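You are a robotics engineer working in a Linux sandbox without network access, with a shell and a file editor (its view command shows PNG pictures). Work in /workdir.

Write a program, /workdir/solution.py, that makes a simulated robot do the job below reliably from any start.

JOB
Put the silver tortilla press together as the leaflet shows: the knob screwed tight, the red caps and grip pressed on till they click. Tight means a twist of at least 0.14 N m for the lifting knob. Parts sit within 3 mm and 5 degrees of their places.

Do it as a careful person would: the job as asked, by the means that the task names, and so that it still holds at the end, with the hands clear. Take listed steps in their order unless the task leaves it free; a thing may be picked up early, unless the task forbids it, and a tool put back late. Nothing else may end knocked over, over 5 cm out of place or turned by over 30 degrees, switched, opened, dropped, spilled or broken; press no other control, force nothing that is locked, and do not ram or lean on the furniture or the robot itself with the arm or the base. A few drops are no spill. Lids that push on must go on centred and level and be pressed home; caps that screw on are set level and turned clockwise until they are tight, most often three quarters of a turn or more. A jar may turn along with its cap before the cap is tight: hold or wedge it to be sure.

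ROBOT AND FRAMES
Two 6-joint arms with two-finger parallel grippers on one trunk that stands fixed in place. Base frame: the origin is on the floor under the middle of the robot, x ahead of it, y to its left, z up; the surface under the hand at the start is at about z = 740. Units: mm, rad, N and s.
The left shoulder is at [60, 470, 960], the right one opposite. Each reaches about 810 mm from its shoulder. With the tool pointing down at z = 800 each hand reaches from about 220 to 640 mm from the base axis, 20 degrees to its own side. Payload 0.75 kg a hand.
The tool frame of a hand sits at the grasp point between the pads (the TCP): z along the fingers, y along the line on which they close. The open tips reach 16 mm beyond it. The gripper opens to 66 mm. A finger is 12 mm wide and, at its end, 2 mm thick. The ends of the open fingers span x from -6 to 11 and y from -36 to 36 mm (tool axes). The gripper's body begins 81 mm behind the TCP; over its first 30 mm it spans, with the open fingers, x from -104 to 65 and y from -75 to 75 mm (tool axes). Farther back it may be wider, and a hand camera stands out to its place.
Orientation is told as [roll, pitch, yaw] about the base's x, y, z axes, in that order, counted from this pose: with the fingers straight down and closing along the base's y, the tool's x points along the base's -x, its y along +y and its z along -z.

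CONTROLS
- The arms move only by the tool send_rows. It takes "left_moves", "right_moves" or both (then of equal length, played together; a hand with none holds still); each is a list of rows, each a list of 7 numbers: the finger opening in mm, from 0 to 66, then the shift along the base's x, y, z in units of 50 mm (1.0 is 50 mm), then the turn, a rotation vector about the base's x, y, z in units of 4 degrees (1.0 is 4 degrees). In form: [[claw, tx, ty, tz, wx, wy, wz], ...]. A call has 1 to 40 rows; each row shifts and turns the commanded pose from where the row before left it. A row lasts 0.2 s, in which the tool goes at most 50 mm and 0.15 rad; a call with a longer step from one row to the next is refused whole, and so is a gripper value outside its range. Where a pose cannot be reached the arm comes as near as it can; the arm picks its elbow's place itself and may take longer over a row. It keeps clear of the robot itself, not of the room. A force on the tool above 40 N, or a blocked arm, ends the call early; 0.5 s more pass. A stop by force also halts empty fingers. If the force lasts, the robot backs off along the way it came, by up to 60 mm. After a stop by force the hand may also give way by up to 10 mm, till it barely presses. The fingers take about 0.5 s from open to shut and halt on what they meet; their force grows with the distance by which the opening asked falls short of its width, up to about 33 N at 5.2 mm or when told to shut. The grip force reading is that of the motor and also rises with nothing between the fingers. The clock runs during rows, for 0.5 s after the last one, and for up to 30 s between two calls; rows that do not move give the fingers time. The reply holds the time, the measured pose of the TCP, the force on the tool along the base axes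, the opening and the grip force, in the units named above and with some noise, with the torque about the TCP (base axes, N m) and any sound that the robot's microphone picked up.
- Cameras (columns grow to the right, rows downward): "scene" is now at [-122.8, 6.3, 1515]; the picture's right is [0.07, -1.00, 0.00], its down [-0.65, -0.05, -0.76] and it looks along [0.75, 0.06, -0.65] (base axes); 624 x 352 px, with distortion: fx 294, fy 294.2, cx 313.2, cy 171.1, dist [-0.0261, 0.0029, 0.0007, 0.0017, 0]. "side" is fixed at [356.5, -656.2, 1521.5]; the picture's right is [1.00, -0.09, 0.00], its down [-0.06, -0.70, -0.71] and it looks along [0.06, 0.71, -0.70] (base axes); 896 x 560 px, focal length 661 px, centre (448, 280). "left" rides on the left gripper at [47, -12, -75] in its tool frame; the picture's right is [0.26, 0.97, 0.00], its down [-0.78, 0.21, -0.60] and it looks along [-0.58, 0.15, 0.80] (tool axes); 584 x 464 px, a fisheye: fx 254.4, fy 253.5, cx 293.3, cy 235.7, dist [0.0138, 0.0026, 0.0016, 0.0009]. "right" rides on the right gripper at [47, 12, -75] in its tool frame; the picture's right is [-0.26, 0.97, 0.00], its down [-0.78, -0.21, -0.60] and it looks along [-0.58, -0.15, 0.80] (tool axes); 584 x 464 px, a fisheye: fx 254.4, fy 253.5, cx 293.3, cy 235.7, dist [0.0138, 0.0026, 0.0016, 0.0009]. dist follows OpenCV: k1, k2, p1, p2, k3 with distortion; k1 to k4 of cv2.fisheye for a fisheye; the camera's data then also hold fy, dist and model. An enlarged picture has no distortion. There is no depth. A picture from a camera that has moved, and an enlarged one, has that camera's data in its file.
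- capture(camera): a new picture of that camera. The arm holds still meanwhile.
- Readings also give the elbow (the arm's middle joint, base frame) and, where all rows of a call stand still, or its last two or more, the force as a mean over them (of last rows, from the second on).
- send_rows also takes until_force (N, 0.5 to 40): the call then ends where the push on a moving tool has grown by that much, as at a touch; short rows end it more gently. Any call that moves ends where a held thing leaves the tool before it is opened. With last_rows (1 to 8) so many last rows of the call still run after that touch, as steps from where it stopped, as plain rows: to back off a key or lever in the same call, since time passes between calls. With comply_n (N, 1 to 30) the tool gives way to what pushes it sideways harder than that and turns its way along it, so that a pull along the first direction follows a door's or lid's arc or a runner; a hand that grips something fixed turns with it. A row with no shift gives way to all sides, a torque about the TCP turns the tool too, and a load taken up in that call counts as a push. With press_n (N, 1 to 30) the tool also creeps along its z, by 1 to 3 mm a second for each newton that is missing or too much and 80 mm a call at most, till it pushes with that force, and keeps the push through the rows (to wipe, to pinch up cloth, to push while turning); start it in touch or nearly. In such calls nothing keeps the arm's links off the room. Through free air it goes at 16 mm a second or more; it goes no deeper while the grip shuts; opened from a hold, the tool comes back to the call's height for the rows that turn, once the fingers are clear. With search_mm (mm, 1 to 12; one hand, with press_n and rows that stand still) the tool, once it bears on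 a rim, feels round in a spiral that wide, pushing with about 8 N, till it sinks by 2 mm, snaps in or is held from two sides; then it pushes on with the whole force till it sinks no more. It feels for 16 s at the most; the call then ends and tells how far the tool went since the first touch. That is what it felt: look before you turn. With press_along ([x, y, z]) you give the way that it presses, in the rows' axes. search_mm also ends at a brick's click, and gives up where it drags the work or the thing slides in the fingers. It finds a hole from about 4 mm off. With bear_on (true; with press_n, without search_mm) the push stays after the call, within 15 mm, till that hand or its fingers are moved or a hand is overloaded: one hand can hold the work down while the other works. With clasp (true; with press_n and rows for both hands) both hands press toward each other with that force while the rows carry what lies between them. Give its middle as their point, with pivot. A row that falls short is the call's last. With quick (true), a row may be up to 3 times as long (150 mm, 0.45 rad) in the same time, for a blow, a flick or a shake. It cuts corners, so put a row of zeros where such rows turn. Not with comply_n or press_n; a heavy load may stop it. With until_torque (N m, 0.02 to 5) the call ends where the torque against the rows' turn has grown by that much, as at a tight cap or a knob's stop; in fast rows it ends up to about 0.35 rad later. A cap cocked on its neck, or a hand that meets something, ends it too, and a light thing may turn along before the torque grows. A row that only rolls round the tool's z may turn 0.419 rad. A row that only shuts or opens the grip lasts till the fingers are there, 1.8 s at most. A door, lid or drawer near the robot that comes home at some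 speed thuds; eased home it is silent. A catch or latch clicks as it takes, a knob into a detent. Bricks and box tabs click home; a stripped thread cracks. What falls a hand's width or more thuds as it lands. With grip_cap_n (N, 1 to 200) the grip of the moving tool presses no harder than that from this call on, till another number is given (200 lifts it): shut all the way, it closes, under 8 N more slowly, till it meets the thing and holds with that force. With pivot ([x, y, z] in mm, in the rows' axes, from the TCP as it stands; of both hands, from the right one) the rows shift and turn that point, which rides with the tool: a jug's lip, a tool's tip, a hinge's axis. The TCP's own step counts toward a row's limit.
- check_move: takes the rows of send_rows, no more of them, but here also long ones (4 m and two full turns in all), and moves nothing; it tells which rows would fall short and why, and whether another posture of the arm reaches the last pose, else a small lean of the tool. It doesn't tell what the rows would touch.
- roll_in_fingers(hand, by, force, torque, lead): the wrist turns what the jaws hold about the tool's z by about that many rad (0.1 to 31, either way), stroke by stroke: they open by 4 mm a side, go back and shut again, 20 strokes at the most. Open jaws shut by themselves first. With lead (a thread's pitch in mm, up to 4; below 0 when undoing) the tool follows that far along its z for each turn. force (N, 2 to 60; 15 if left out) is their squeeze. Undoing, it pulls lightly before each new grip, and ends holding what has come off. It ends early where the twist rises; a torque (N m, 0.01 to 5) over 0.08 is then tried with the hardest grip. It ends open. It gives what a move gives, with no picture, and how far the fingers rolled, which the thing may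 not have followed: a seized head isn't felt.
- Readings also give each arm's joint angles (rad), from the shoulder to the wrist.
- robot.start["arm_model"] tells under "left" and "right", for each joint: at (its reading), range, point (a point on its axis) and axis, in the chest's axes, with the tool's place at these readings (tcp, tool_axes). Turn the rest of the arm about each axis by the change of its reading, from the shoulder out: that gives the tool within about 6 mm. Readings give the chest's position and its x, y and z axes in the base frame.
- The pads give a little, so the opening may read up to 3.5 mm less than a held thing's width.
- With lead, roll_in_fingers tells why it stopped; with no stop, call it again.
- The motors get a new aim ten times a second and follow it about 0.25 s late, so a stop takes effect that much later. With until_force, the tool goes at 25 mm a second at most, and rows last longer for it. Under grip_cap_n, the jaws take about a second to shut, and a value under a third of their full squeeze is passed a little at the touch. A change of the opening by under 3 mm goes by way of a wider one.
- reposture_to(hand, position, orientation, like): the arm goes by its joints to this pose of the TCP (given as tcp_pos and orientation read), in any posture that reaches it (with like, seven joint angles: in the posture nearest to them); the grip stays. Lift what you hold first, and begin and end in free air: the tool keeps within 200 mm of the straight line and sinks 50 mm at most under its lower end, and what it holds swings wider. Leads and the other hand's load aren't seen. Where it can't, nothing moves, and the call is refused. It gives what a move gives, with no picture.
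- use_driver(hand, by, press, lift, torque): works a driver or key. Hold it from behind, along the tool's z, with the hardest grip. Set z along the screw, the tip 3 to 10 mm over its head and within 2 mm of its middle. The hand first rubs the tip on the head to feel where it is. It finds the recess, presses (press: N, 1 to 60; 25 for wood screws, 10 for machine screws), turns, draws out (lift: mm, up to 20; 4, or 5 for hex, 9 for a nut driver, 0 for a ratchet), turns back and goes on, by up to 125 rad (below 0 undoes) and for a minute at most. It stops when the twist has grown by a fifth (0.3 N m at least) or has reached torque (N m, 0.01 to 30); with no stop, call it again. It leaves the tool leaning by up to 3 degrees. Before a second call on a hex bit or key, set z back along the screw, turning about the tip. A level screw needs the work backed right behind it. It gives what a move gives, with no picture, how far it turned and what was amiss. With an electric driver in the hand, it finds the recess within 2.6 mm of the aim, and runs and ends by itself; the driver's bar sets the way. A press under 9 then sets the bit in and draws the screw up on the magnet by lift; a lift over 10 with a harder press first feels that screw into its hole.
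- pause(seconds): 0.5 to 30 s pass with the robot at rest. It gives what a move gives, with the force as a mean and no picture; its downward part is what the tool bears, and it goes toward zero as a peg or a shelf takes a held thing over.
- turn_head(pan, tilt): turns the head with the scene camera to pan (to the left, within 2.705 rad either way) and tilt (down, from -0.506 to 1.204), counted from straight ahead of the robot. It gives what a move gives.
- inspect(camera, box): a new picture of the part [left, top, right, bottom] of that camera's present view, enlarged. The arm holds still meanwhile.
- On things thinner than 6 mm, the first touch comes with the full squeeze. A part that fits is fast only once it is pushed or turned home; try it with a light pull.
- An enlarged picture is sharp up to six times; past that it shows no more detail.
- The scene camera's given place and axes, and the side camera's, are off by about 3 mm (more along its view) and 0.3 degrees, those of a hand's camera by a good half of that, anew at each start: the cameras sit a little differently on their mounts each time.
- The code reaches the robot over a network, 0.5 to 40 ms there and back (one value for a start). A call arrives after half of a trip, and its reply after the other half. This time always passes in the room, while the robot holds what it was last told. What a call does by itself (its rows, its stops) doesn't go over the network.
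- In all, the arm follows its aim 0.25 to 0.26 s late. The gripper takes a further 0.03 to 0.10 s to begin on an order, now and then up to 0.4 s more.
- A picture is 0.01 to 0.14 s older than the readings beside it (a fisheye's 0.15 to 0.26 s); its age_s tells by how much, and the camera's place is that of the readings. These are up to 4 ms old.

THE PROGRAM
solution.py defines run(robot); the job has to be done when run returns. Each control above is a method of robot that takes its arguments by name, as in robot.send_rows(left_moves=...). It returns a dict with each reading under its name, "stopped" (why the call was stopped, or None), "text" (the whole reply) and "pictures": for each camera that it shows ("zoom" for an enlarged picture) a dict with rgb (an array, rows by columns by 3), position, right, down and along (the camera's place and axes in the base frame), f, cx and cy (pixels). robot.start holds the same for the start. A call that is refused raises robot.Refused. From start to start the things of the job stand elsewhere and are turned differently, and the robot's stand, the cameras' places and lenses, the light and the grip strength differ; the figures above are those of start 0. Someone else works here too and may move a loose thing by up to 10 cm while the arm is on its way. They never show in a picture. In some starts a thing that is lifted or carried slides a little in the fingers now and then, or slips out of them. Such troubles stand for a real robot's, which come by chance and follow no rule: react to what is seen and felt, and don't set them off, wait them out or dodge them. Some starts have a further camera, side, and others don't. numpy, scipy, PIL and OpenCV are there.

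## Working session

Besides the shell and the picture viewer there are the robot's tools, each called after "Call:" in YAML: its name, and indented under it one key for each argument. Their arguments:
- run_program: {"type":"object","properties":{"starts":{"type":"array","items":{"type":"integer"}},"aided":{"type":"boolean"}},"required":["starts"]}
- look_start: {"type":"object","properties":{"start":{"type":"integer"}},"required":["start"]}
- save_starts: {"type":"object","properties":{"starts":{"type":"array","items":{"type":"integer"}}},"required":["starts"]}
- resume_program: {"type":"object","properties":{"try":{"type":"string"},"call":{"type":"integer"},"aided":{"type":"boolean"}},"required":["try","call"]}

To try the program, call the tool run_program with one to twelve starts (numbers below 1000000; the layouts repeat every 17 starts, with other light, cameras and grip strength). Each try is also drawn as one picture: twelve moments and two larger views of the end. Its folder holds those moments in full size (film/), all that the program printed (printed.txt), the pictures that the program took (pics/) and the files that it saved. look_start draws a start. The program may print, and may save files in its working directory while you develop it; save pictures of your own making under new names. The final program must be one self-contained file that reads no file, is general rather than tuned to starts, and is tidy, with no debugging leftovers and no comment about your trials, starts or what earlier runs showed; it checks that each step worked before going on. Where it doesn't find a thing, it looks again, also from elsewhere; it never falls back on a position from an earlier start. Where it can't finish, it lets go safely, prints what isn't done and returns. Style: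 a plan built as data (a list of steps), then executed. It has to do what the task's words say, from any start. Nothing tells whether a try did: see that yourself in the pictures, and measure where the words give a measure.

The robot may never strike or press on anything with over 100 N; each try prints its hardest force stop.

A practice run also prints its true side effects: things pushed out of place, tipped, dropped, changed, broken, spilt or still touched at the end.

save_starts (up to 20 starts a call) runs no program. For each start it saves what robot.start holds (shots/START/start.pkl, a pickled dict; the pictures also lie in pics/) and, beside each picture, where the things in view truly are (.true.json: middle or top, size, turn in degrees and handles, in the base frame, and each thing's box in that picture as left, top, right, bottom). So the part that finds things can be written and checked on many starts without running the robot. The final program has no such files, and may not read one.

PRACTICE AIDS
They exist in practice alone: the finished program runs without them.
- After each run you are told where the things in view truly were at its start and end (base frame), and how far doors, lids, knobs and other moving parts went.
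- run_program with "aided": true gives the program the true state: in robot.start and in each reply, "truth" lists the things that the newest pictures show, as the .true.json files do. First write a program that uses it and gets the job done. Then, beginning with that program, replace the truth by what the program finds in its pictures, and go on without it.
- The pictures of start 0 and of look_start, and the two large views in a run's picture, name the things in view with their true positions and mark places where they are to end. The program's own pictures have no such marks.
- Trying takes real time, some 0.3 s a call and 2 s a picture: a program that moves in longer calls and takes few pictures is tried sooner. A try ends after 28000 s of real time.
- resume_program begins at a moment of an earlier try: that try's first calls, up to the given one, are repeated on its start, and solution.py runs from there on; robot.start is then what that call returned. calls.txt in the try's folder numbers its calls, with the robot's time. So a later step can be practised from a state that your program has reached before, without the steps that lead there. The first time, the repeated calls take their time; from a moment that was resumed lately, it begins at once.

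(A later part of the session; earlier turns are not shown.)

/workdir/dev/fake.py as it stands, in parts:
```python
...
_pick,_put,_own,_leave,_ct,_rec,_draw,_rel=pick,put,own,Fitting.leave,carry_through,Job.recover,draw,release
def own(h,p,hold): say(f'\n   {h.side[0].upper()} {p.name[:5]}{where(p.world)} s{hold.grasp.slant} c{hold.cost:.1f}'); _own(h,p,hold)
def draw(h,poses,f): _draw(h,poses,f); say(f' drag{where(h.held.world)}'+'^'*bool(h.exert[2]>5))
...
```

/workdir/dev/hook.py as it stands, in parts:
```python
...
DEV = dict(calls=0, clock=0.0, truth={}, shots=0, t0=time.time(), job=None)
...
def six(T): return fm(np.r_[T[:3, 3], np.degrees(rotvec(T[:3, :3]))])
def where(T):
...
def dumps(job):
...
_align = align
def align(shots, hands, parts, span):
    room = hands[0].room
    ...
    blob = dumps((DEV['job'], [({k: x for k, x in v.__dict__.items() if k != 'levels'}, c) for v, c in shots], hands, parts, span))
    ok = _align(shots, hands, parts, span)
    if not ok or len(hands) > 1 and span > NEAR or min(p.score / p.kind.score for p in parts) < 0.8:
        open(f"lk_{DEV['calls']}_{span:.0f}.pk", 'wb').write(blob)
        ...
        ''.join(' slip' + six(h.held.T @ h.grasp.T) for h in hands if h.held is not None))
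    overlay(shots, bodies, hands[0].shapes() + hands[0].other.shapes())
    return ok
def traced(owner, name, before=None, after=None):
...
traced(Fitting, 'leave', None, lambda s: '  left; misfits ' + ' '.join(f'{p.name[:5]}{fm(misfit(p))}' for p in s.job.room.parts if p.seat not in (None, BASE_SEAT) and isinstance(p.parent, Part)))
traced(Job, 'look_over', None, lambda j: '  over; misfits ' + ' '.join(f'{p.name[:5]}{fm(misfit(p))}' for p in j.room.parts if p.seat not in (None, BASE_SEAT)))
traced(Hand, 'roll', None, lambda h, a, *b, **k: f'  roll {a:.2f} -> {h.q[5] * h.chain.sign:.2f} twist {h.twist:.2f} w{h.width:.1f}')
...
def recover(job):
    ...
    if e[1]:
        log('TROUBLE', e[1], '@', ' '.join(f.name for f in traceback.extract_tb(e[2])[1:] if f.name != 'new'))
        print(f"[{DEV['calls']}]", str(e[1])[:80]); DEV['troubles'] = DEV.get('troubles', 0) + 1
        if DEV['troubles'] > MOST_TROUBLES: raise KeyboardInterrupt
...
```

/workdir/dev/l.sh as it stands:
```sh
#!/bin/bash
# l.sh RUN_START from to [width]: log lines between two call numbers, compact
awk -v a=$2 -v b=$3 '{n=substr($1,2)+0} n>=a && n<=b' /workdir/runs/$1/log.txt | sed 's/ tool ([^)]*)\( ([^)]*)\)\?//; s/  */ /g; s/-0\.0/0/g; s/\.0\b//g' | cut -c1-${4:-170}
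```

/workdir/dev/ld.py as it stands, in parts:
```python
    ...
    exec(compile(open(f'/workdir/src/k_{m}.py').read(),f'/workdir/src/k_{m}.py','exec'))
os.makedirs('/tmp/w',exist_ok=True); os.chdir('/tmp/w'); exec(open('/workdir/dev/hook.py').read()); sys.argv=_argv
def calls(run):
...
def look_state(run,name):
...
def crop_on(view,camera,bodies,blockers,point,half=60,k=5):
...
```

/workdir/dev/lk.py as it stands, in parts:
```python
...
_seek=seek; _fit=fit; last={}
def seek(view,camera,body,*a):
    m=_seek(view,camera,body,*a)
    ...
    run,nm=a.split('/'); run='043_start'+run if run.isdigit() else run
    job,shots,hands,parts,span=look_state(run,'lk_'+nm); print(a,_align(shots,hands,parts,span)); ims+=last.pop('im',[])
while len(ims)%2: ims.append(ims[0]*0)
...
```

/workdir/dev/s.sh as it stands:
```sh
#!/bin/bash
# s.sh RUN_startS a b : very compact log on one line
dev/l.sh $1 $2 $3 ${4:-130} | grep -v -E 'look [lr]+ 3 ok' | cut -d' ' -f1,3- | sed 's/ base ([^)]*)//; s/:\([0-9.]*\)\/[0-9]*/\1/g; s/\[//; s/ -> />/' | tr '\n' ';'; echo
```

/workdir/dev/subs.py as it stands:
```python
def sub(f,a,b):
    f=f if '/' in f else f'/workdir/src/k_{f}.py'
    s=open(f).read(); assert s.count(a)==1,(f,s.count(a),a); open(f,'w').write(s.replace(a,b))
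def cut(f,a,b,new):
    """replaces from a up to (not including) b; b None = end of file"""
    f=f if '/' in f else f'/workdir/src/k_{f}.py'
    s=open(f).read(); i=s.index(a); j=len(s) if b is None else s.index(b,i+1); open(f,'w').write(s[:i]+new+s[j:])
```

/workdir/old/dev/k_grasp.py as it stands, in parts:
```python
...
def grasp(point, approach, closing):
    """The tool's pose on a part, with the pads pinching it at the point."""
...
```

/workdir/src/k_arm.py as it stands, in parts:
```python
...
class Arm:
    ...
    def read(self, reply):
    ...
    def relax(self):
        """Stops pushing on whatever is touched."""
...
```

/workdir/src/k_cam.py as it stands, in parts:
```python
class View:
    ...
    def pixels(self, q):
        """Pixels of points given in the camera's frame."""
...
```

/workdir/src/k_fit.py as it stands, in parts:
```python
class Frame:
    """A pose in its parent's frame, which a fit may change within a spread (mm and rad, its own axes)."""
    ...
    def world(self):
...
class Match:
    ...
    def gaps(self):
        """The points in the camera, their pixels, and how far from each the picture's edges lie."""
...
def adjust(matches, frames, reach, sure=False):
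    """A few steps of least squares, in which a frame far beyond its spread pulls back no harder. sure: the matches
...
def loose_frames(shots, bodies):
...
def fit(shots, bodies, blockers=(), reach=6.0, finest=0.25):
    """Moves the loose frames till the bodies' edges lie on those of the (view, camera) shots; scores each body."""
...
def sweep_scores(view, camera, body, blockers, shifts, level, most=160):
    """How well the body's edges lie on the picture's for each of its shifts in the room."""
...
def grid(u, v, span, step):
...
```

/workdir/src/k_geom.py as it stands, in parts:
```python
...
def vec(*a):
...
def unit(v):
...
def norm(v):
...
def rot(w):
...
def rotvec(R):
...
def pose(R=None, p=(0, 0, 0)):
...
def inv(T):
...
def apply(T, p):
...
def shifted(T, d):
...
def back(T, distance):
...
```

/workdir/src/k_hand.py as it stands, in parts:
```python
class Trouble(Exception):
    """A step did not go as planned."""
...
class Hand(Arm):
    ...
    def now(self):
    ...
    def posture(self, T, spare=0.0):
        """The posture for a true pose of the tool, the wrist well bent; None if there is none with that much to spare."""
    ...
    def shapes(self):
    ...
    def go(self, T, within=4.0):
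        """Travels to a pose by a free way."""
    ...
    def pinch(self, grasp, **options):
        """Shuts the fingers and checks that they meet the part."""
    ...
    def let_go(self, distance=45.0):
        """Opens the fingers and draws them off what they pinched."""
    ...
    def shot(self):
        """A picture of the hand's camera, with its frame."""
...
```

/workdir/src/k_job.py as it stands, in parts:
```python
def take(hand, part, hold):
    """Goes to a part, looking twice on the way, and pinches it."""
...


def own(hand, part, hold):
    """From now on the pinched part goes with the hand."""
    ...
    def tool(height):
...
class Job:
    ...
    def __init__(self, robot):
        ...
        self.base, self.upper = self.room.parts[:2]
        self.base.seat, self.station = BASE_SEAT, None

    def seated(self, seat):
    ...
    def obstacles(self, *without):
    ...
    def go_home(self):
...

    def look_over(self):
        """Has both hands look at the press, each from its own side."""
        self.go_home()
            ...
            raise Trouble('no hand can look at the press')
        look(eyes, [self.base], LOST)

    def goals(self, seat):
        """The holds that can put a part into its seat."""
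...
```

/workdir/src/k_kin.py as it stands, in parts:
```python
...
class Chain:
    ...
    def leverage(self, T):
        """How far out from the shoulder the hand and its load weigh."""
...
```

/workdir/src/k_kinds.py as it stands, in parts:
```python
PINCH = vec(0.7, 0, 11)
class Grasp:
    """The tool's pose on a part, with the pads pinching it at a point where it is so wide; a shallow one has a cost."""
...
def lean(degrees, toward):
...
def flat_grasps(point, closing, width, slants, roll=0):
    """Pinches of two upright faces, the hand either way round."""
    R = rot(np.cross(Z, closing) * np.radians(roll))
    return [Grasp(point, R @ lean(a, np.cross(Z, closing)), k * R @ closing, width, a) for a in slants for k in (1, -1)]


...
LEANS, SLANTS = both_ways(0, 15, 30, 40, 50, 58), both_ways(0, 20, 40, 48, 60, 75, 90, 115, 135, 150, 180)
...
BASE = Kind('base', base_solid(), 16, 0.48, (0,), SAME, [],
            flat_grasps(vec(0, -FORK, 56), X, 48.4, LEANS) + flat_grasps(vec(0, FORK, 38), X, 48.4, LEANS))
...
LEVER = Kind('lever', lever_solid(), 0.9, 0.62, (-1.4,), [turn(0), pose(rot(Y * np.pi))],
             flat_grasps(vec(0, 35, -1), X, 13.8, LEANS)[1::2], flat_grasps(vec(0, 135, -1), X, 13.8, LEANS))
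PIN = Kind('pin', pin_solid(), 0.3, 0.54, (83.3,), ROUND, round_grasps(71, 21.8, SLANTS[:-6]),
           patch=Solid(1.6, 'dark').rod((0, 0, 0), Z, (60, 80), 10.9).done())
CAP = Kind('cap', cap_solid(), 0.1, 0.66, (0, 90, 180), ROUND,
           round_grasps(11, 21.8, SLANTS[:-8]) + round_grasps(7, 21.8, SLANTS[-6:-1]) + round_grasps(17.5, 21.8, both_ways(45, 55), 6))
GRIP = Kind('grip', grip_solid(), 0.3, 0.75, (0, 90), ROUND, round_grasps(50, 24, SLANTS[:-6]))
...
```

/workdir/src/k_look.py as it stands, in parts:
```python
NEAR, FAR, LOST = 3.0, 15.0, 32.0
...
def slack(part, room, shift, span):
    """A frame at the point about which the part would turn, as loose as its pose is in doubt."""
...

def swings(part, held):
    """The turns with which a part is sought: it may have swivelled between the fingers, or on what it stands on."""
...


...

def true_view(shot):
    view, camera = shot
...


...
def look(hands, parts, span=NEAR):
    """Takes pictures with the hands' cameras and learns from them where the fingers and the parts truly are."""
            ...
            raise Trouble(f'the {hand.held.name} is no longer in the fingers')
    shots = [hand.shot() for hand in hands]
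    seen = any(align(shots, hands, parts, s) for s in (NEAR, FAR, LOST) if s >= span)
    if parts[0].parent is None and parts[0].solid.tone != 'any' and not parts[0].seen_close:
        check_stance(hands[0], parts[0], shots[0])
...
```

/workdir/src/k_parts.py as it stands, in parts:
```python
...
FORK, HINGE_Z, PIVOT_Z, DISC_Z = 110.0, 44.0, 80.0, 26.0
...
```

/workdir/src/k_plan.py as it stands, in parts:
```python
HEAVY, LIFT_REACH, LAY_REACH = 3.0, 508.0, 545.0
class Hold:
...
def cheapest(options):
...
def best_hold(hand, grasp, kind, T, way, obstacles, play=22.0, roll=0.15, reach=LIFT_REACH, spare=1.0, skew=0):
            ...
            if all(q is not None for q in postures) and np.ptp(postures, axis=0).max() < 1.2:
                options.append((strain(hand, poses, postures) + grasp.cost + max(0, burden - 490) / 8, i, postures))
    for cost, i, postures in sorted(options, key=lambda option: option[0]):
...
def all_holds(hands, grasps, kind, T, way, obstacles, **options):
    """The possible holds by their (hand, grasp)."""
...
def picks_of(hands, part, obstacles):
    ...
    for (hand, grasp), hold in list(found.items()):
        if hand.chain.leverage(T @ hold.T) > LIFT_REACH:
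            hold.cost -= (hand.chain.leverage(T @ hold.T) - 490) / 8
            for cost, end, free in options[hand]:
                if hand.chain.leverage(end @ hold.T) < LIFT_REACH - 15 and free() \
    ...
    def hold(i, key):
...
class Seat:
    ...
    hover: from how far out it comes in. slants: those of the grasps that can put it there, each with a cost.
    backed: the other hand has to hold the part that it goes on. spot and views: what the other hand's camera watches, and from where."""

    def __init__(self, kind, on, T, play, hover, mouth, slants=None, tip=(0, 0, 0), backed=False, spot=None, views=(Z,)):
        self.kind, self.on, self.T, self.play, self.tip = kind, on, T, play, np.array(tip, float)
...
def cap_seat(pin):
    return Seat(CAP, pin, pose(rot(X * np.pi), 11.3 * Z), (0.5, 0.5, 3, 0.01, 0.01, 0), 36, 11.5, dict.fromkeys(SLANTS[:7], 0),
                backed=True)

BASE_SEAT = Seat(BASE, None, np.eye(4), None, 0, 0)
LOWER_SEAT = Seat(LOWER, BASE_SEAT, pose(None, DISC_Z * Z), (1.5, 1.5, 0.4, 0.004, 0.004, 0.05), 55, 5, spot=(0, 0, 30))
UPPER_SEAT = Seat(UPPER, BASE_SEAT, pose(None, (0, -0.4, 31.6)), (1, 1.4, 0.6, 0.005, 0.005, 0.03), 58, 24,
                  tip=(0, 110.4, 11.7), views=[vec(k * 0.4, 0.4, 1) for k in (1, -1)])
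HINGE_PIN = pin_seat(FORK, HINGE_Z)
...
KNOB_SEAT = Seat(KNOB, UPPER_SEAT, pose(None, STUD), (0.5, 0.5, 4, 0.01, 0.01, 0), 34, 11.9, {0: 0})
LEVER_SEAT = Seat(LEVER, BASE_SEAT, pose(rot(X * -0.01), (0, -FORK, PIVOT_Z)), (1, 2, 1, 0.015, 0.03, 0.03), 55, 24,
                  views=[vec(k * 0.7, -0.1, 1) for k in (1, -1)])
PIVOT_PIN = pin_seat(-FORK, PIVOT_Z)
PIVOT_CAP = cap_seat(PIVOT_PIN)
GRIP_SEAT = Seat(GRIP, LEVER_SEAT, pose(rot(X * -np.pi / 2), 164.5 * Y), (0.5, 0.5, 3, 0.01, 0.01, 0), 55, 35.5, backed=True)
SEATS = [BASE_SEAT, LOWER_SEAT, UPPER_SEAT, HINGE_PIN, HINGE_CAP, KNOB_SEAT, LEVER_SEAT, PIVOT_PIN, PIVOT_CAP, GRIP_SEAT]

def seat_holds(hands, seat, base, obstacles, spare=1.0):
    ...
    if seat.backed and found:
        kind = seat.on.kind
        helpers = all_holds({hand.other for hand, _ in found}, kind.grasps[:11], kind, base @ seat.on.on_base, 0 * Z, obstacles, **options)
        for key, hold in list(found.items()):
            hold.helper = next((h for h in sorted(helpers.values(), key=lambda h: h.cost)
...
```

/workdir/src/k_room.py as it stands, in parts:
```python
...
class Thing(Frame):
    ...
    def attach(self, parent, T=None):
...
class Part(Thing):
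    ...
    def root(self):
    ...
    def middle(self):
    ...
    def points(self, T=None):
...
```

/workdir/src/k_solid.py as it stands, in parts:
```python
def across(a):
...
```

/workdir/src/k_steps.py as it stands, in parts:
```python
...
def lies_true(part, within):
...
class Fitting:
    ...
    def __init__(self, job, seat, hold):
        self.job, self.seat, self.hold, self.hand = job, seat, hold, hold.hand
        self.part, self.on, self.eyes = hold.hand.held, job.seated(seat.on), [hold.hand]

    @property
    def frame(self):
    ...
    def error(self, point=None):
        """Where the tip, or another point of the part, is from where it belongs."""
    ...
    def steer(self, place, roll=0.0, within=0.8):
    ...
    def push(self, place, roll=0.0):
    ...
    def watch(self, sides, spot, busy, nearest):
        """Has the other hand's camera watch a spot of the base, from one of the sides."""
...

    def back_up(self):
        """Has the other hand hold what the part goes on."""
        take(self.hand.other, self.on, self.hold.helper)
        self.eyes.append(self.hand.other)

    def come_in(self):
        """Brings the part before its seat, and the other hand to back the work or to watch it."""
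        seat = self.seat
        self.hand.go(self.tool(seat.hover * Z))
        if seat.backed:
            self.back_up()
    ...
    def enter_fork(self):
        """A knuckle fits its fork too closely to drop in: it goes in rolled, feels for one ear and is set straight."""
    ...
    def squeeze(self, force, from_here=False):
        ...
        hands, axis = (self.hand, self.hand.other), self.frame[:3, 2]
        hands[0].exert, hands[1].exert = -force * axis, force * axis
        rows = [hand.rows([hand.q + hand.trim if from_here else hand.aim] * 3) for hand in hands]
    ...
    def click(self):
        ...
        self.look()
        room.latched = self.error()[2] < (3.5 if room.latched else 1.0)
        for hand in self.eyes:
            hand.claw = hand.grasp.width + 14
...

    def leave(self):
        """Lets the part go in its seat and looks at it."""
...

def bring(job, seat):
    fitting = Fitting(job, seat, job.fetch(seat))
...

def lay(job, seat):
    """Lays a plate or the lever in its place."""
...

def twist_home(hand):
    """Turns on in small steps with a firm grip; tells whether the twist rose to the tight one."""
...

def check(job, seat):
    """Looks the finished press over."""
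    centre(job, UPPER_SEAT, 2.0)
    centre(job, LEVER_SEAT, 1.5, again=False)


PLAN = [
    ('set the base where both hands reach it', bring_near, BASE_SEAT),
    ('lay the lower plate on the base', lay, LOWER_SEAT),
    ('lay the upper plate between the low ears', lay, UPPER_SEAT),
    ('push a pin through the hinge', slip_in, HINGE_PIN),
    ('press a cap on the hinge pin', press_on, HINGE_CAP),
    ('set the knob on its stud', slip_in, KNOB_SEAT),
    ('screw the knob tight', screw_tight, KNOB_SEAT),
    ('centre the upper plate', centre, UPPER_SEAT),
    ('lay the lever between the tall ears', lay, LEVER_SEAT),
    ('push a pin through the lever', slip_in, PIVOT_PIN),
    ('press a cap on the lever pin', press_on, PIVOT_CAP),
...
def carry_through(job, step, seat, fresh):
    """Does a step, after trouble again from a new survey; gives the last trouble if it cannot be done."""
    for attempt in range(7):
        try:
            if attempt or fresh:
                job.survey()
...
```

```bash
cd /workdir && python3 - <<'P'
exec(open('/workdir/dev/subs.py').read())
cut('fit','def seek(',None,'''def swung(body, w):
    """A stand-in for the body, turned about its parent by a rotation vector."""
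    pivot = body.parent.world
    return Frame(pose(rot(w) @ pivot[:3, :3], pivot[:3, 3]) @ body.T, solid=body.solid)


def seek(view, camera, body, blockers, span, turns):
    """Looks for the body within span mm of its pose, and swung by one of the turns; gives the best match.

    One that the camera's own hand carries can only have slid between the pads."""
    eye, pivot, carried = Frame(camera.world), body.parent.world, camera.parent in body.loose()
    sight = apply(body.world, body.solid.centre) - eye.T[:3, 3]
    scale = view.f[0] / max(norm(sight), 40)
    level = int(np.clip(np.log2(min(span / 10, body.solid.radius / 7) * scale) + 0.3, 0, 2))
    step = 1.4 * 2 ** level / scale
    if carried:
        shifts = grid(pivot[:3, 0], pivot[:3, 2] / 2, span, step / 1.5)
    else:
        deep = min(span / 2, 0.07 * norm(sight))
        depths = range(-2, 3) if span > 2.5 * deep else range(-1, 2)
        shifts = np.vstack([grid(*across(unit(sight)), span, step) + k * deep * unit(sight) for k in depths])
    blockers, found, tried, best = [b for b in blockers if b is not body], [], [], None
    for w in turns:
        trial = swung(body, w)
        scores = sweep_scores(view, eye, trial, blockers, shifts, level)
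        scores -= 0.02 * (shifts ** 2).sum(1) / span ** 2 + 0.1 * w @ w
        for _ in range(8):
            i = scores.argmax()
            found.append((scores[i], shifted(trial.T, shifts[i])))
            scores[np.linalg.norm(shifts - shifts[i], axis=1) < 2.5 * step] = -1
    for _, T in sorted(found, key=lambda x: -x[0]):
        marks = view.pixels(apply(inv(eye.T) @ T, body.kind.points[::8]))
        if all(np.linalg.norm(marks - other, axis=1).mean() > 1.2 * step * scale for other in tried):
            tried.append(marks)
            loose = Frame(T @ inv(body.T), body.parent.spread) if carried else \\
                Frame(pose(None, apply(T, body.solid.centre)), (8.0, 0.06))
            for m in fit([(view, eye)], [Frame(inv(loose.T) @ T, parent=loose, solid=body.solid)], blockers, 1.5 * step, 0.4):
                best = m if best is None or m.body.score > best.body.score else best
            if len(tried) == 12 or best is not None and best.body.score > 1.05 * body.kind.score:
                break
    return best


def track(shots, bodies, blockers, sought, span):
    """Like fit, from a poorer guess: some bodies are first sought in each picture by itself.

    sought: for each of them, the turns to try in the picture of the hand that carries it, and those for any other."""
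    matches, frames = [], loose_frames(shots, bodies)
    for carried in (True, False):
        for view, camera, body in [(v, c, b) for v, c in shots for b in sought if (c.parent in b.loose()) == carried]:
            m = seek(view, camera, body, list(bodies) + list(blockers), 18.0 if carried else span, sought[body][not carried])
            if m is not None and m.body.score > 0.36 and m.count > 15:
                m.strength *= (np.abs(m.gaps()[2]) < 1.8) * min(1, (m.body.score / 0.6) ** 4)
                m.body, m.camera = body, camera
                matches.append(m)
        for reach in (span, span / 2, span / 4, 3.0, 1.5):
            adjust(matches, frames, reach, sure=True)
    return fit(shots, bodies, blockers, 1.6)
''')
cut('look','def swings(','def true_view','''def swings(part, hands):
    """The turns with which a part is sought by the hand that carries it and by any other: it may have swivelled
    between the fingers, or on what it stands on."""
    step, held = 7 / part.solid.radius, any(hand.held is part for hand in hands)
    options = (int(0.42 / step), part.parent.world[:3, 1]), (int(step < 0.2 and not held), Z)
    return [[k * step * axis for k in range(-count, count + 1)] for count, axis in options]


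def rummage(shots, lever, blockers):
    """Finds the lever where it lies in its fork; there it can only have slid along its bar and swung aside."""
    frame, found = lever.parent, []
    frame.T = frame.start
    slides, axes = np.arange(-14, 14.1, 0.5), frame.world[:3, :3]
    for yaw in np.arange(-4, 5) * 0.015:
        trial = swung(lever, yaw * axes[:, 2])
        scores = sum(sweep_scores(view, Frame(camera.world), trial, blockers, slides[:, None] * axes[:, 1], 1)
                     for view, camera in shots) - 0.002 * np.abs(slides)
        found.append((scores.max(), slides[scores.argmax()], yaw))
    _, slide, yaw = max(found)
    frame.T = frame.start = frame.T @ pose(rot(yaw * Z), slide * Y)


def align(shots, hands, parts, span, floor):
    """Fits the hands, the parts and all that is joined to them to the pictures.

    Gives how well the parts show, 1 being a sure sighting; under the floor, the fit is undone."""
    room, both = hands[0].room, (hands[0], hands[0].other)
    bodies = [p for p in room.parts if any(p.root is q.root for q in parts)]
    before = [(f, f.parent, f.T) for f in bodies + [h.tool for h in hands]]
    shift = Frame(np.eye(4), (room.doubt, room.doubt, 0, 0, 0, 0) if span == LOST else None)
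    frames = [slack(p, room, shift, span) for p in bodies]
    for part, frame in zip(bodies, frames):
        part.attach(frame)
    for hand in both:
        hand.tool.start, hand.tool.spread = hand.tool.T, np.repeat(hand.doubt, 3) if hand in hands else None
    blockers = [p for p in room.parts if p.found and p not in bodies] + both[0].shapes() + both[1].shapes() + [room.sockets]
    if span == NEAR:
        fit(shots, bodies, blockers, NEAR + 1)
    else:
        sought = [p for p in bodies if (p in parts or p.solid.radius > 60) and p.seat is not LEVER_SEAT]
        track(shots, bodies, blockers, {p: swings(p, both) for p in sought}, span)
    for lever in (p for p in parts if p.seat is LEVER_SEAT):
        rummage(shots, lever, [b for b in bodies + blockers if b is not lever])
        fit(shots, bodies, blockers, 1.0)
    drift, shift.T = shift.T[:3, 3] * (1, 1, 0), np.eye(4)
    for part, (_, parent, _) in zip(bodies, before):
        part.attach(parent)
    quality = min(p.score / p.kind.score for p in parts)
    if quality < floor:
        for frame, _, T in before:
            frame.T = T
    elif span == LOST and any(p.root.parent is None for p in parts):
        room.shift(drift)
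    return quality


''')
sub('look','''    shots = [hand.shot() for hand in hands]
    seen = any(align(shots, hands, parts, s) for s in (NEAR, FAR, LOST) if s >= span)
''','''    shots, floor, seen = [hand.shot() for hand in hands], 0.6, False
    for s, enough in ((NEAR, 0.75), (FAR, 0.6), (LOST, 0.6)):
        if s >= span:
            quality = align(shots, hands, parts, s, floor)
            if quality >= floor:
                floor, seen = quality + 0.1, True
            if floor >= enough + 0.1:
                break
''')
sub('plan','(1, 2, 1, 0.015, 0.03, 0.03), 55, 24,','(0.4, 2, 0.3, 0.008, 0.02, 0.03), 55, 24,')
sub('plan',"backed: the other hand has to hold the part that it goes on. spot and views: what the other hand's camera watches, and from where.","backed: the grasps with which the other hand can hold the part that it goes on.\n    spot and views: what the other hand's camera watches, and from where.")
sub('plan','backed=False','backed=()')
sub('plan','                backed=True)','                backed=PIN.grasps[:11])')
sub('plan','55, 35.5, backed=True)','55, 35.5,\n                 backed=[g for y in (115, 80) for g in flat_grasps(vec(0, y, -1), X, 13.8, LEANS)[::2]])')
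sub('plan','''        kind = seat.on.kind
        helpers = all_holds({hand.other for hand, _ in found}, kind.grasps[:11], kind, base @ seat.on.on_base, 0 * Z, obstacles, **options)
''','''        others, T = {hand.other for hand, _ in found}, base @ seat.on.on_base
        helpers = all_holds(others, seat.backed, seat.on.kind, T, 0 * Z, obstacles, **options)
''')
cut('job','def take(','def own(','''def approach(hand, hold, place, sights):
    """Brings the open fingers to a part, looking twice on the way. place() is the part's pose as then known."""
    hand.claw, before = hold.opening, back(place() @ hold.T, 50)
    higher = shifted(before, 40 * Z * (1.2 + before[2, 2]))
    hand.go(higher if sights[0].parent is None and hand.posture(higher, 0.5) is not None else before)
    look([hand], sights, LOST)
    hand.way_out = -45 * hand.now[:3, 2]
    hand.slide(back(place() @ hold.T, 22), within=1.5)
    look([hand], sights)
    hand.slide(place() @ hold.T, step=10.0, within=1.0)


def take(hand, part, hold):
    """Goes to a part and pinches it."""
    approach(hand, hold, lambda: part.world, [part])
    hand.pinch(hold.grasp)


def straighten(hand, part, hold):
    """Shuts the fingers where the lever or its grip belongs, which swings the lever to the middle."""
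    base, lever = part.root, part if part.kind is LEVER else part.parent
    approach(hand, hold, lambda: base.world @ part.seat.on_base, [base])
    hand.pinch(hold.grasp)
    lever.T = lever.seat.T


''')
P
grep -n 'Seat(GRIP' -A2 src/k_plan.py; grep -n 'def root' -A4 src/k_room.py; grep -n 'def hear' -A6 src/k_room.py; grep -n 'def attach' -A6 src/k_room.py
```

```text
235:GRIP_SEAT = Seat(GRIP, LEVER_SEAT, pose(rot(X * -np.pi / 2), 164.5 * Y), (0.5, 0.5, 3, 0.01, 0.01, 0), 55, 35.5,
236-                 backed=[g for y in (115, 80) for g in flat_grasps(vec(0, y, -1), X, 13.8, LEANS)[::2]])
237-SEATS = [BASE_SEAT, LOWER_SEAT, UPPER_SEAT, HINGE_PIN, HINGE_CAP, KNOB_SEAT, LEVER_SEAT, PIVOT_PIN, PIVOT_CAP, GRIP_SEAT]
63:    def root(self):
64-        return self.parent.root if isinstance(self.parent, Part) else self
65-
66-    @property
67-    def middle(self):
97:    def hear(self, sounds):
98-        """A part snaps as it goes home, and pops as it comes out again."""
99-        home, out = max(sounds.rfind('snap'), sounds.rfind('click')), sounds.rfind('pop')
100-        self.latched = self.latched if home == out else home > out
101-
102-    def lay_out(self, T):
103-        """T: the middle of the board at floor level, y along its length. The rest of the bench is laid out by it."""
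32:    def attach(self, parent, T=None):
33-        if T is None:
34-            T = self.world if parent is None else inv(parent.world) @ self.world
35-        self.T, self.parent = pose(rot(rotvec(T[:3, :3])), T[:3, 3]), parent
36-
37-    def rides_on(self, frame):
38-        return self.parent is frame or (isinstance(self.parent, Thing) and self.parent.rides_on(frame))
```

```bash
cd /workdir && dev/s.sh 043_start3 876 905 110; echo; grep -B1 -A3 'heard: [a-z]' runs/043_start3/log.txt | grep -E 'heard|squeeze' | sed 's/ [0-9]*\/[0-9]*\]//; s/stopped: None//' | cut -c1-80 | tr '\n' ';'
```

```text
876 squeeze 9>(1.8 1.2 1.9) False;877 squeeze 12>(1.8 1.2 1.9) False;878 squeeze 15>(1.9 1.2 1.8) False;879 ! send_rows stopped: None heard: None OOR;879 squeeze 18>(2 1.2 1.7) False;880 ! send_rows stopped: stopped in row 2 (left hand): the arm was blocked (hand on something outs;880 squeeze 21>(1.7 1.2 2) False;881 squeeze 3>(2.3 0.8 2.4) False;884 error (2.3 0.2 2.4) mid (2.1 0.5 2.4);885 squeeze 1>(9.2 -0.3 -0.6) False;896 look lr 15 ok base0.60 upper0.54 lower0.61 lever0.57 pin0.70 pin0.66;896 left; misfits upper(0.3 0.2) lower(0.9 1.2) lever(1.4 0.9) pin(0.8 0.4) pin(1 0.6) knob(0.4 0.;896 TROUBLE the cap has not clicked home @ press_on;902 survey base(381,-49,740 y89 t1) grip(433,277,740 y2 t0) drift (-4.7 5.2 0);902 take left cap (490,-24,821 y89 t90) s40 c0.8;

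[443   squeeze 3 -> (0.6 -0.2 0.2) False;[444   ! send_rows  heard: snap ;[444   squeeze 6 -> (0.6 0.0 -0.3) True;[445   squeeze 9 -> (0.6 0.3 -0.4) True;[446   squeeze 12 -> (0.3 0.8 -0.4) True;[931   squeeze 3 -> (-0.5 -0.2 -1.2) False;[932   ! send_rows  heard: snap ;[932   squeeze 6 -> (-0.5 -0.9 -2.2) True;[933   squeeze 9 -> (-0.5 -0.6 -2.2) True;[934   squeeze 12 -> (-0.3 -0.3 -2.3) True;[1002   squeeze 6 -> (-0.1 -1.0 9.7) False;[1003   ! send_rows  heard: snap ;[1003   squeeze 9 -> (3.2 -2.1 2.8) True;[1004   squeeze 12 -> (3.2 -2.0 2.3) True;[1005   squeeze 15 -> (3.0 -2.4 2.2) True;
```

```bash
cd /workdir && python3 - <<'P'
exec(open('/workdir/dev/subs.py').read())
cut('steps','    def back_up(self):','    def come_in','''    def back_up(self):
        """Has the other hand hold what the part goes on; the lever is set straight and kept down."""
        other = self.hand.other
        (straighten if self.on.kind is LEVER else take)(other, self.on, self.hold.helper)
        if self.on.kind is LEVER:
            other.exert = self.bearing = -4 * Z
            other.play([other.aim])
        self.eyes.append(other)

''')
sub('steps','job.seated(seat.on), [hold.hand]\n','job.seated(seat.on), [hold.hand]\n        self.bearing = 0 * Z\n')
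sub('steps','hands[0].exert, hands[1].exert = -force * axis, force * axis','hands[0].exert, hands[1].exert = -force * axis, force * axis + self.bearing')
sub('steps',"        room.latched = self.error()[2] < (3.5 if room.latched else 1.0)\n","        room.latched = self.error()[2] < 3.5 if room.latched else norm(self.error() * (0.4, 0.4, 1)) < 1.0\n")
cut('steps','    def leave(self):','def bring(','''    def hand_over(self):
        """From now on the part goes with what it sits on."""
        self.part.attach(self.on, inv(self.on.world) @ self.part.world @ inv(self.hold.turn))
        self.part.seat, self.hand.held = self.seat, None

    def leave(self):
        """Lets the part go in its seat and looks at it."""
        self.hand_over()
        for hand in self.eyes:
            if hand.grasp is not None:
                hand.let_go()
        look(self.eyes, [self.job.base], FAR)


''')
cut('steps','def lay(','def twist_home','''def lay_plate(job, seat):
    """Lays a plate in its place."""
    if job.seated(seat) is None:
        fitting = bring(job, seat)
        if seat is LOWER_SEAT:
            fitting.steer(12 * Z, within=1.5)
        else:
            fitting.enter_fork()
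        fitting.set_down(7.0 if seat is LOWER_SEAT else 3.5)
        fitting.leave()
        if lies_true(fitting.part, 2.3):
            return
    centre(job, seat, 2.0)


def centre(job, seat, within=1.4):
    """Shifts a seated plate within its play till it lies in the middle of its place."""
    part = job.seated(seat)
    for allowed in (within, within + 0.3, within + 0.6, 2.8):
        job.look_over()
        if lies_true(part, allowed):
            return
        if allowed == 2.8:
            break
        fitting = regrasp(job, seat, all_holds(job.hands, part.kind.grasps, part.kind, part.world, 8 * Z, job.obstacles(),
                                               play=15.0, roll=0.3, reach=LAY_REACH + 15, spare=0.4))
        fitting.hand.exert = part.kind.weight * Z
        fitting.watch(LOWER_SEAT.views, LOWER_SEAT.spot, [], 150)
        fitting.look(LOST)
        fitting.set_down(7.0 if seat is LOWER_SEAT else 2.0)
        fitting.leave()
    raise Trouble(f'the {part.name} does not lie true')


def lay_lever(job, seat):
    """Lays the lever in its fork, and slides it along there till its eye lies between the holes of the ears."""
    lever, base = job.seated(seat), job.base

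    def place():
        return base.world @ shifted(seat.T, lever.T[1, 3] * Y + FORK * Y)

    if lever is None:
        fitting = bring(job, seat)
        fitting.enter_fork()
        fitting.look()
        fitting.steer(3 * Z)
        fitting.push(-3 * Z)
        fitting.hand_over()
        lever, hold = fitting.part, fitting.hold
    else:
        hold = cheapest(job.goals(seat).values())
        if hold is None:
            raise Trouble('no hand reaches the lever')
        hold.hand.other.go_home()
        approach(hold.hand, hold, lambda: place() @ inv(hold.turn), [base])
    hand = hold.hand
    hand.grasp = hold.grasp
    for allowed in (1.0, 1.2, 1.4, 1.6, 1.9, 2.2, 0):
        hand.relax()
        hand.grip(hold.opening)
        with suppress(Unseen):
            look([hand], [lever, base])
        if lever.score < 0.6 * LEVER.score:
            job.confirm(lever)
            raise Trouble('the lever does not lie in its fork')
        shift = base.world[:3, 1] * -(lever.T[1, 3] + FORK)
        if norm(shift) < allowed:
            return hand.let_go()
        if allowed:
            hand.slide(place() @ hold.grasp.T, step=4.0, within=1.0, point=PINCH)
            hand.pinch(hold.grasp)
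            hand.slide(shifted(hand.now, shift), step=2.0, within=0.5, point=PINCH)
    raise Trouble('the eye of the lever does not line up with the ears')


def slip_in(job, seat):
    """Slides a pin through its hinge, or the knob onto its stud; if that has failed before, the hinge is lined up anew."""
    if job.seated(seat) is None:
        if job.attempt and seat is HINGE_PIN:
            centre(job, UPPER_SEAT)
        if job.attempt and seat is PIVOT_PIN:
            lay_lever(job, LEVER_SEAT)
        fitting = bring(job, seat)
        fitting.insert(2.5 if seat.kind is PIN else 8.0)
        fitting.leave()


def press_on(job, seat):
    """Presses a cap or the grip on till it clicks, while the other hand holds the pin or the lever against it."""
    part, room = job.seated(seat), job.room
    if part is not None and part.fast:
        return
    if part is None:
        fitting = bring(job, seat)
    else:
        fitting = regrasp(job, seat, job.goals(seat))
        fitting.back_up()
        fitting.look(LOST)
    room.latched = False
    if part is None:
        fitting.insert(8.0 if seat.kind is CAP else 20.0)
    fitting.click()
    with suppress(Unseen):
        fitting.leave()
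    part, part.fast = fitting.part, room.latched
    if part.score < 0.6 * part.kind.score:
        job.confirm(part)
    if not part.fast:
        raise Trouble(f'the {part.name} has not clicked home')


''')
sub('steps','    part, part.fast = fitting.part, room.latched\n','    part = fitting.part\n    part.fast = room.latched\n')
cut('steps','def check(','PLAN = [','''def check(job, seat):
    """Looks the finished press over, and swings the lever to the middle of its play."""
    grip, lever = job.seated(GRIP_SEAT), job.seated(LEVER_SEAT)
    for allowed in (1.6, 2.0, 2.4, 3.0):
        job.look_over(grip)
        if lies_true(lever, allowed):
            return
        hold = cheapest(all_holds(job.hands, GRIP.grasps, GRIP, job.base.world @ GRIP_SEAT.on_base, 0 * Z,
                                  job.obstacles(grip), play=32.0, roll=0.25, spare=0.4).values())
        if hold is not None and allowed < 3.0:
            hold.hand.other.go_home()
            straighten(hold.hand, grip, hold)
            hold.hand.let_go()
    raise Trouble('the lever does not lie true')


''')
sub('steps',"on the base', lay,","on the base', lay_plate,")
sub('steps',"low ears', lay,","low ears', lay_plate,")
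sub('steps',"tall ears', lay,","tall ears', lay_lever,")
sub('steps','''    for attempt in range(7):
        try:
            if attempt or fresh:''','''    for job.attempt in range(7):
        try:
            if job.attempt or fresh:''')
sub('job','self.base.seat, self.station = BASE_SEAT, None','self.base.seat, self.station, self.attempt = BASE_SEAT, None, 0')
sub('job','''    def look_over(self):
        """Has both hands look at the press, each from its own side."""''','''    def look_over(self, *parts):
        """Has both hands look at the press, each from its own side, and at some of its parts."""''')
sub('job','''        look(eyes, [self.base], LOST)
''','''        look(eyes, [self.base, *parts], LOST)

    def confirm(self, part):
        """Looks again for a part that should be in its seat; if the press shows without it, it counts as loose."""
        try:
            self.look_over(part)
        except Unseen:
            if self.base.score > 0.6 * BASE.score and part.score < 0.4 * part.kind.score:
                part.attach(None)
                part.seat, part.fast, part.seen_close = None, False, False
            raise
''')
sub('steps','''        if lever.score < 0.6 * LEVER.score:
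            job.confirm(lever)
''','''        if lever.score < 0.6 * LEVER.score:
            hand.let_go()
            job.confirm(lever)
''')
H='/workdir/dev/hook.py'
sub(H,'def align(shots, hands, parts, span):','def align(shots, hands, parts, span, floor):')
sub(H,'    ok = _align(shots, hands, parts, span)\n','    quality = _align(shots, hands, parts, span, floor); ok = quality >= floor\n')
sub(H,"if not ok or len(hands) > 1 and span > NEAR or","if not ok or len(hands) > 1 and span > NEAR or any(p.kind is LEVER for p in parts) or")
sub(H,"hands[0].other.shapes())\n    return ok","hands[0].other.shapes())\n    return quality")
sub(H,"traced(Job, 'look_over', None, lambda j:","traced(G, 'straighten', lambda h, p, hold: f' straighten {h.side} {p.name} s{hold.grasp.slant} c{hold.cost:.1f}')\ntraced(G, 'rummage', None, lambda s, l, b: f'    lever y {l.parent.T[1, 3] + FORK:.1f} yaw {np.degrees(rotvec(l.parent.T[:3, :3])[2]):.1f}')\ntraced(Job, 'look_over', None, lambda j, *a:")
sub(H,"        print(f\"[{DEV['calls']}]\"","        open(f\"tr_{DEV['calls']}.pk\", 'wb').write(dumps(job))\n        print(f\"[{DEV['calls']}]\"")
sub('/workdir/dev/lk.py','_align(shots,hands,parts,span)','_align(shots,hands,parts,span,0.6)')
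P
python3 dev/lk.py 6/707_32 6/749_3 6/735_3 2>&1 | cut -c1-420
```

```text
  lever 0.68/109 (-0 1 -2);  base 0.51/84 (-7 7 -2);  upper 0.60/34 (-13 4 2);  lower 0.55/16 (-18 8 0);  base 0.65/298 (11 -0 -0);  upper 0.59/73 (-6 5 -17);  lower 0.65/114 (11 -1 -1);  lever 0.57/157 (12 2 -2);
  ['base0.59/89', 'upper0.56/23', 'lower0.84/18', 'lever0.62/111', 'cap0.68/37', 'base0.64/322', 'upper0.55/220', 'lower0.66/130', 'lever0.58/145', 'knob0.50/79'] ['(-0.5 -6.6 -2.1 1.0 1.8 -0.2)', '(-1.6 -2.4 5.8 1.0 -0.6 -0.6)', '(-0.5 -0.0 -0.8 -0.6 2.6 -0.4)']
6/707_32 0.9502741197317331
6/749_3 0.6300677291663124
6/735_3 0.646860719823465
```

```bash
cd /workdir && cat > /tmp/t3.py <<'P'
exec(open('/workdir/dev/ld.py').read())
import glob
def seq(shots,hands,parts,span):
    floor,out=0.6,[]
    for s,enough in ((NEAR,.75),(FAR,.6),(LOST,.6)):
        if s>=span:
            q=_align(shots,hands,parts,s,floor); out.append(round(q,2))
            if q>=floor: floor=q+.1
            if floor>=enough+.1: break
    return out
for nm in ('749_3','735_3'):
    job,shots,hands,parts,span=look_state('043_start6','lk_'+nm); print(nm,seq(shots,hands,parts,span))
ims=[]
for f in sorted(glob.glob('/workdir/runs/043_*/lk_*_15.pk')):
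    run,nm=f.split('/')[-2:]; job,shots,hands,parts,span=look_state(run,nm[:-3])
    lever=job.seated(LEVER_SEAT)
    if lever is None or job.seated(PIVOT_PIN) or len(hands)<2 or parts!=[job.base] or any(h.held for h in hands): continue
    q=seq(shots[:1],hands[:1],[lever,job.base],FAR)
    print(run,nm,q,f'{lever.score:.2f}',six(inv(LEVER_SEAT.T)@lever.T))
    v,c=shots[0]; ims.append(crop_on(v,c,[lever,job.base],[lever,job.base]+hands[0].shapes(),lever.world[:3,3],70,2))
while len(ims)%5: ims.append(ims[0]*0)
cv2.imwrite('/workdir/pics/a.png',np.vstack([np.hstack(ims[k:k+5]) for k in range(0,len(ims),5)]))
P
python3 /tmp/t3.py
```

```text
749_3 [np.float64(0.63), np.float64(0.93)]
735_3 [np.float64(0.65), np.float64(0.84)]
043_start0 lk_706_15.pk [np.float64(0.89)] 0.55 (-0.2 -2.1 0.1 0.4 -0.3 -0.5)
043_start10 lk_767_15.pk [np.float64(1.04)] 0.64 (0.1 12.3 -0.0 0.1 -0.2 1.3)
043_start11 lk_806_15.pk [np.float64(1.06)] 0.66 (0.4 1.0 0.0 0.3 -0.2 0.3)
043_start12 lk_703_15.pk [np.float64(0.8)] 0.50 (0.0 5.1 0.1 0.3 -0.2 0.6)
043_start2 lk_838_15.pk [np.float64(0.78)] 0.49 (-0.1 1.1 -0.1 0.3 0.1 -1.7)
043_start2 lk_901_15.pk [np.float64(0.84)] 0.52 (0.1 1.2 0.0 -0.0 0.1 0.4)
043_start2 lk_970_15.pk [np.float64(0.49), np.float64(0.4)] 0.28 (1.0 0.8 0.5 0.4 1.2 -0.2)
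043_start3 lk_720_15.pk [np.float64(1.05)] 0.65 (0.5 -1.0 0.1 0.5 0.8 -0.3)
043_start5 lk_782_15.pk [np.float64(0.5), np.float64(0.52)] 0.32 (-1.1 10.0 1.0 1.4 -0.5 0.6)Traceback (most recent call last):
  File "/tmp/t3.py", line 22, in <module>
    cv2.imwrite('/workdir/pics/a.png',np.vstack([np.hstack(ims[k:k+5]) for k in range(0,len(ims),5)]))
                                                 ~~~~~~~~~^^^^^^^^^^^^
    return _nx.concatenate(arrs, 1, dtype=dtype, casting=casting)
           ~~~~~~~~~~~~~~~^^^^^^^^^^^^^^^^^^^^^^^^^^^^^^^^^^^^^^^
ValueError: all the input array dimensions except for the concatenation axis must match exactly, but along dimension 0, the array at index 0 has size 0 and the array at index 1 has size 280
```

View /workdir/pics/a.png

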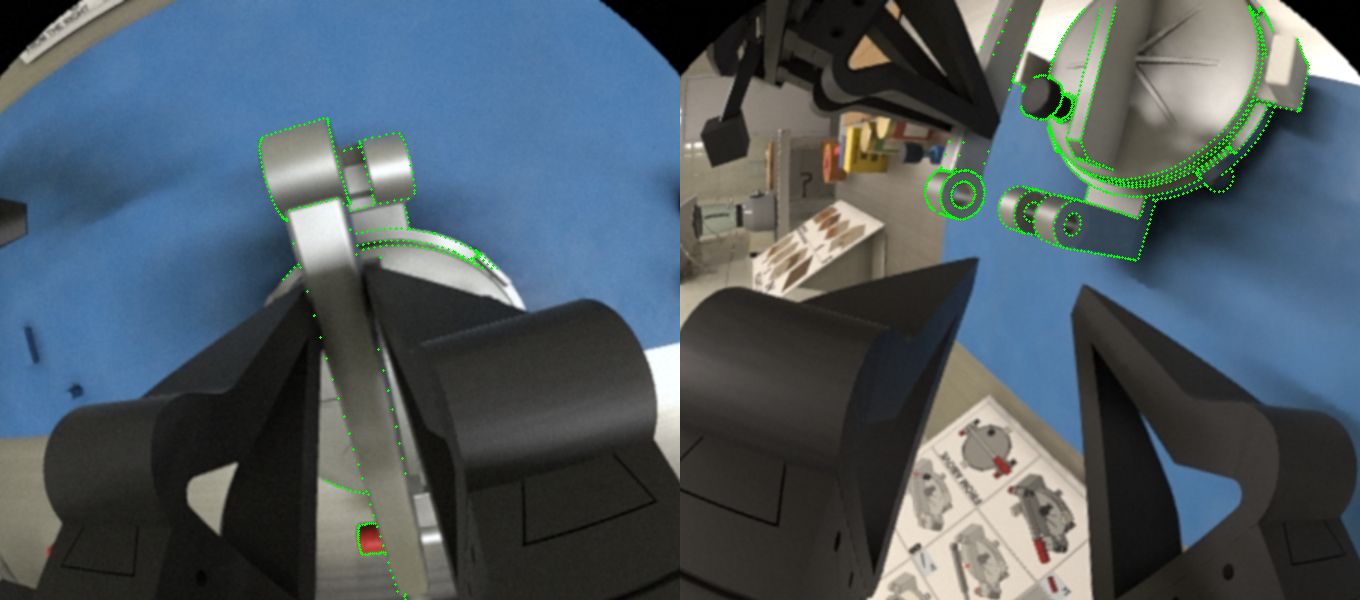

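```bash
cd /workdir && python3 - <<'P'
exec(open('/workdir/dev/subs.py').read())
sub('look','np.arange(-14, 14.1, 0.5)','np.arange(-22, 22.1, 0.5)')
sub('kinds','''    return [Grasp(point, R @ lean(a, np.cross(Z, closing)), k * R @ closing, width, a) for a in slants for k in (1, -1)]''',
'''    return [Grasp(point, R @ lean(a, np.cross(Z, closing)), k * R @ closing, width + abs(roll) / 5, a, abs(roll) / 7)
            for a in slants for k in (1, -1)]''')
sub('plan','grasp.cost + max(0, burden - 490) / 8, i','grasp.cost + max(0, burden - 490) / 8 * (reach < np.inf), i')
sub('plan','''        if hand.chain.leverage(T @ hold.T) > LIFT_REACH:
            hold.cost -= (hand.chain.leverage(T @ hold.T) - 490) / 8
''','''        if hand.chain.leverage(T @ hold.T) <= LIFT_REACH:
            hold.cost += max(0, hand.chain.leverage(T @ hold.T) - 490) / 8
        else:
''')
P
dev/s.sh 043_start13 392 460 125
```

```text
392 push (0.4 0.7 9)>(-0.8 2 16.7);395 error (-2.8 -0.8 18.1) mid (-1.6 0.2 18.1);400 steer (-8.7 0.9 22.1)>(-5.4 2.9 19.5);401 push (-7.5 0.8 9.5)>(-10.8 5.7 19.7);404 error (-2.4 1.4 18.9) mid (-3.2 1.3 18.9);409 steer (-4.1 5.5 22.9)>(-5.8 2.3 20.6);410 push (-3.9 5.3 10.6)>(-11.6 4.5 20.6);413 error (-2.9 1.2 20.6) mid (-3.4 2.3 20.6);418 steer (-4.1 -3.7 24.6)>(-5.1 -1.2 29);419 push (-4.1 -3.7 19)>(-12.2 4.4 28.2);420 TROUBLE the pin is no longer in the fingers @ slip_in insert look look;422 ! send_rows stopped: None heard: None OOR;452 survey base(414,83,746 y-82 t6) lever(499,630,768 y179 t1) pin(514,-75,752 y-10 t1) pin(559,95,755 y104 t82) g;452 take left pin (559,95,755 y104 t82) s-75 c0.3;456 look l 32 FAIL pin0.12 (0 0 0) ;456 TROUBLE the pin is not where it should be @ slip_in bring fetch clear park hop pick take look;
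```

```bash
cd /workdir && dev/s.sh 043_start13 352 391 125;  python3 dev/mont.py 1 1400 runs/043_start13/ov/0395.jpg
```

```text
352 steer (-1.5 0.9 27.9)>(-1.9 -0.2 26.8);353 push (-1.5 0.9 16.8)>(-6.4 2 27.2);356 error (-4.5 1.9 26.7) mid (-4.3 2.3 26.7);361 steer (-6.7 0.9 30.7)>(-6.4 2.5 31.8);362 push (-6.7 0.9 21.8)>(-9.5 3.1 32.3);365 error (-2.5 1.5 29.9) mid (-4.9 1.7 29.9);370 steer (-4.1 3.5 33.9)>(-4 1.1 36);371 push (-4.1 3.5 26)>(-12.1 6.3 36.1);374 error (-4.1 1.1 32.5) mid (-6.5 3.2 32.3);379 steer (-4.1 -1.7 36.5)>(-2.1 -1 37.3);380 push (-4.1 -1.7 27.3)>(-9.4 2 37.5);383 error (-22.4 0.5 35.5) mid (-18 1.7 35.3);388 steer (0.5 0.9 39.5)>(-3.8 1.2 39.1);389 push (0.5 0.9 29.1)>(-1.5 0.9 33.1);390 push (0.5 0.9 23.1)>(-0.9 0.9 26.8);391 push (0.5 0.9 16.8)>(-0.5 0.6 19);
```

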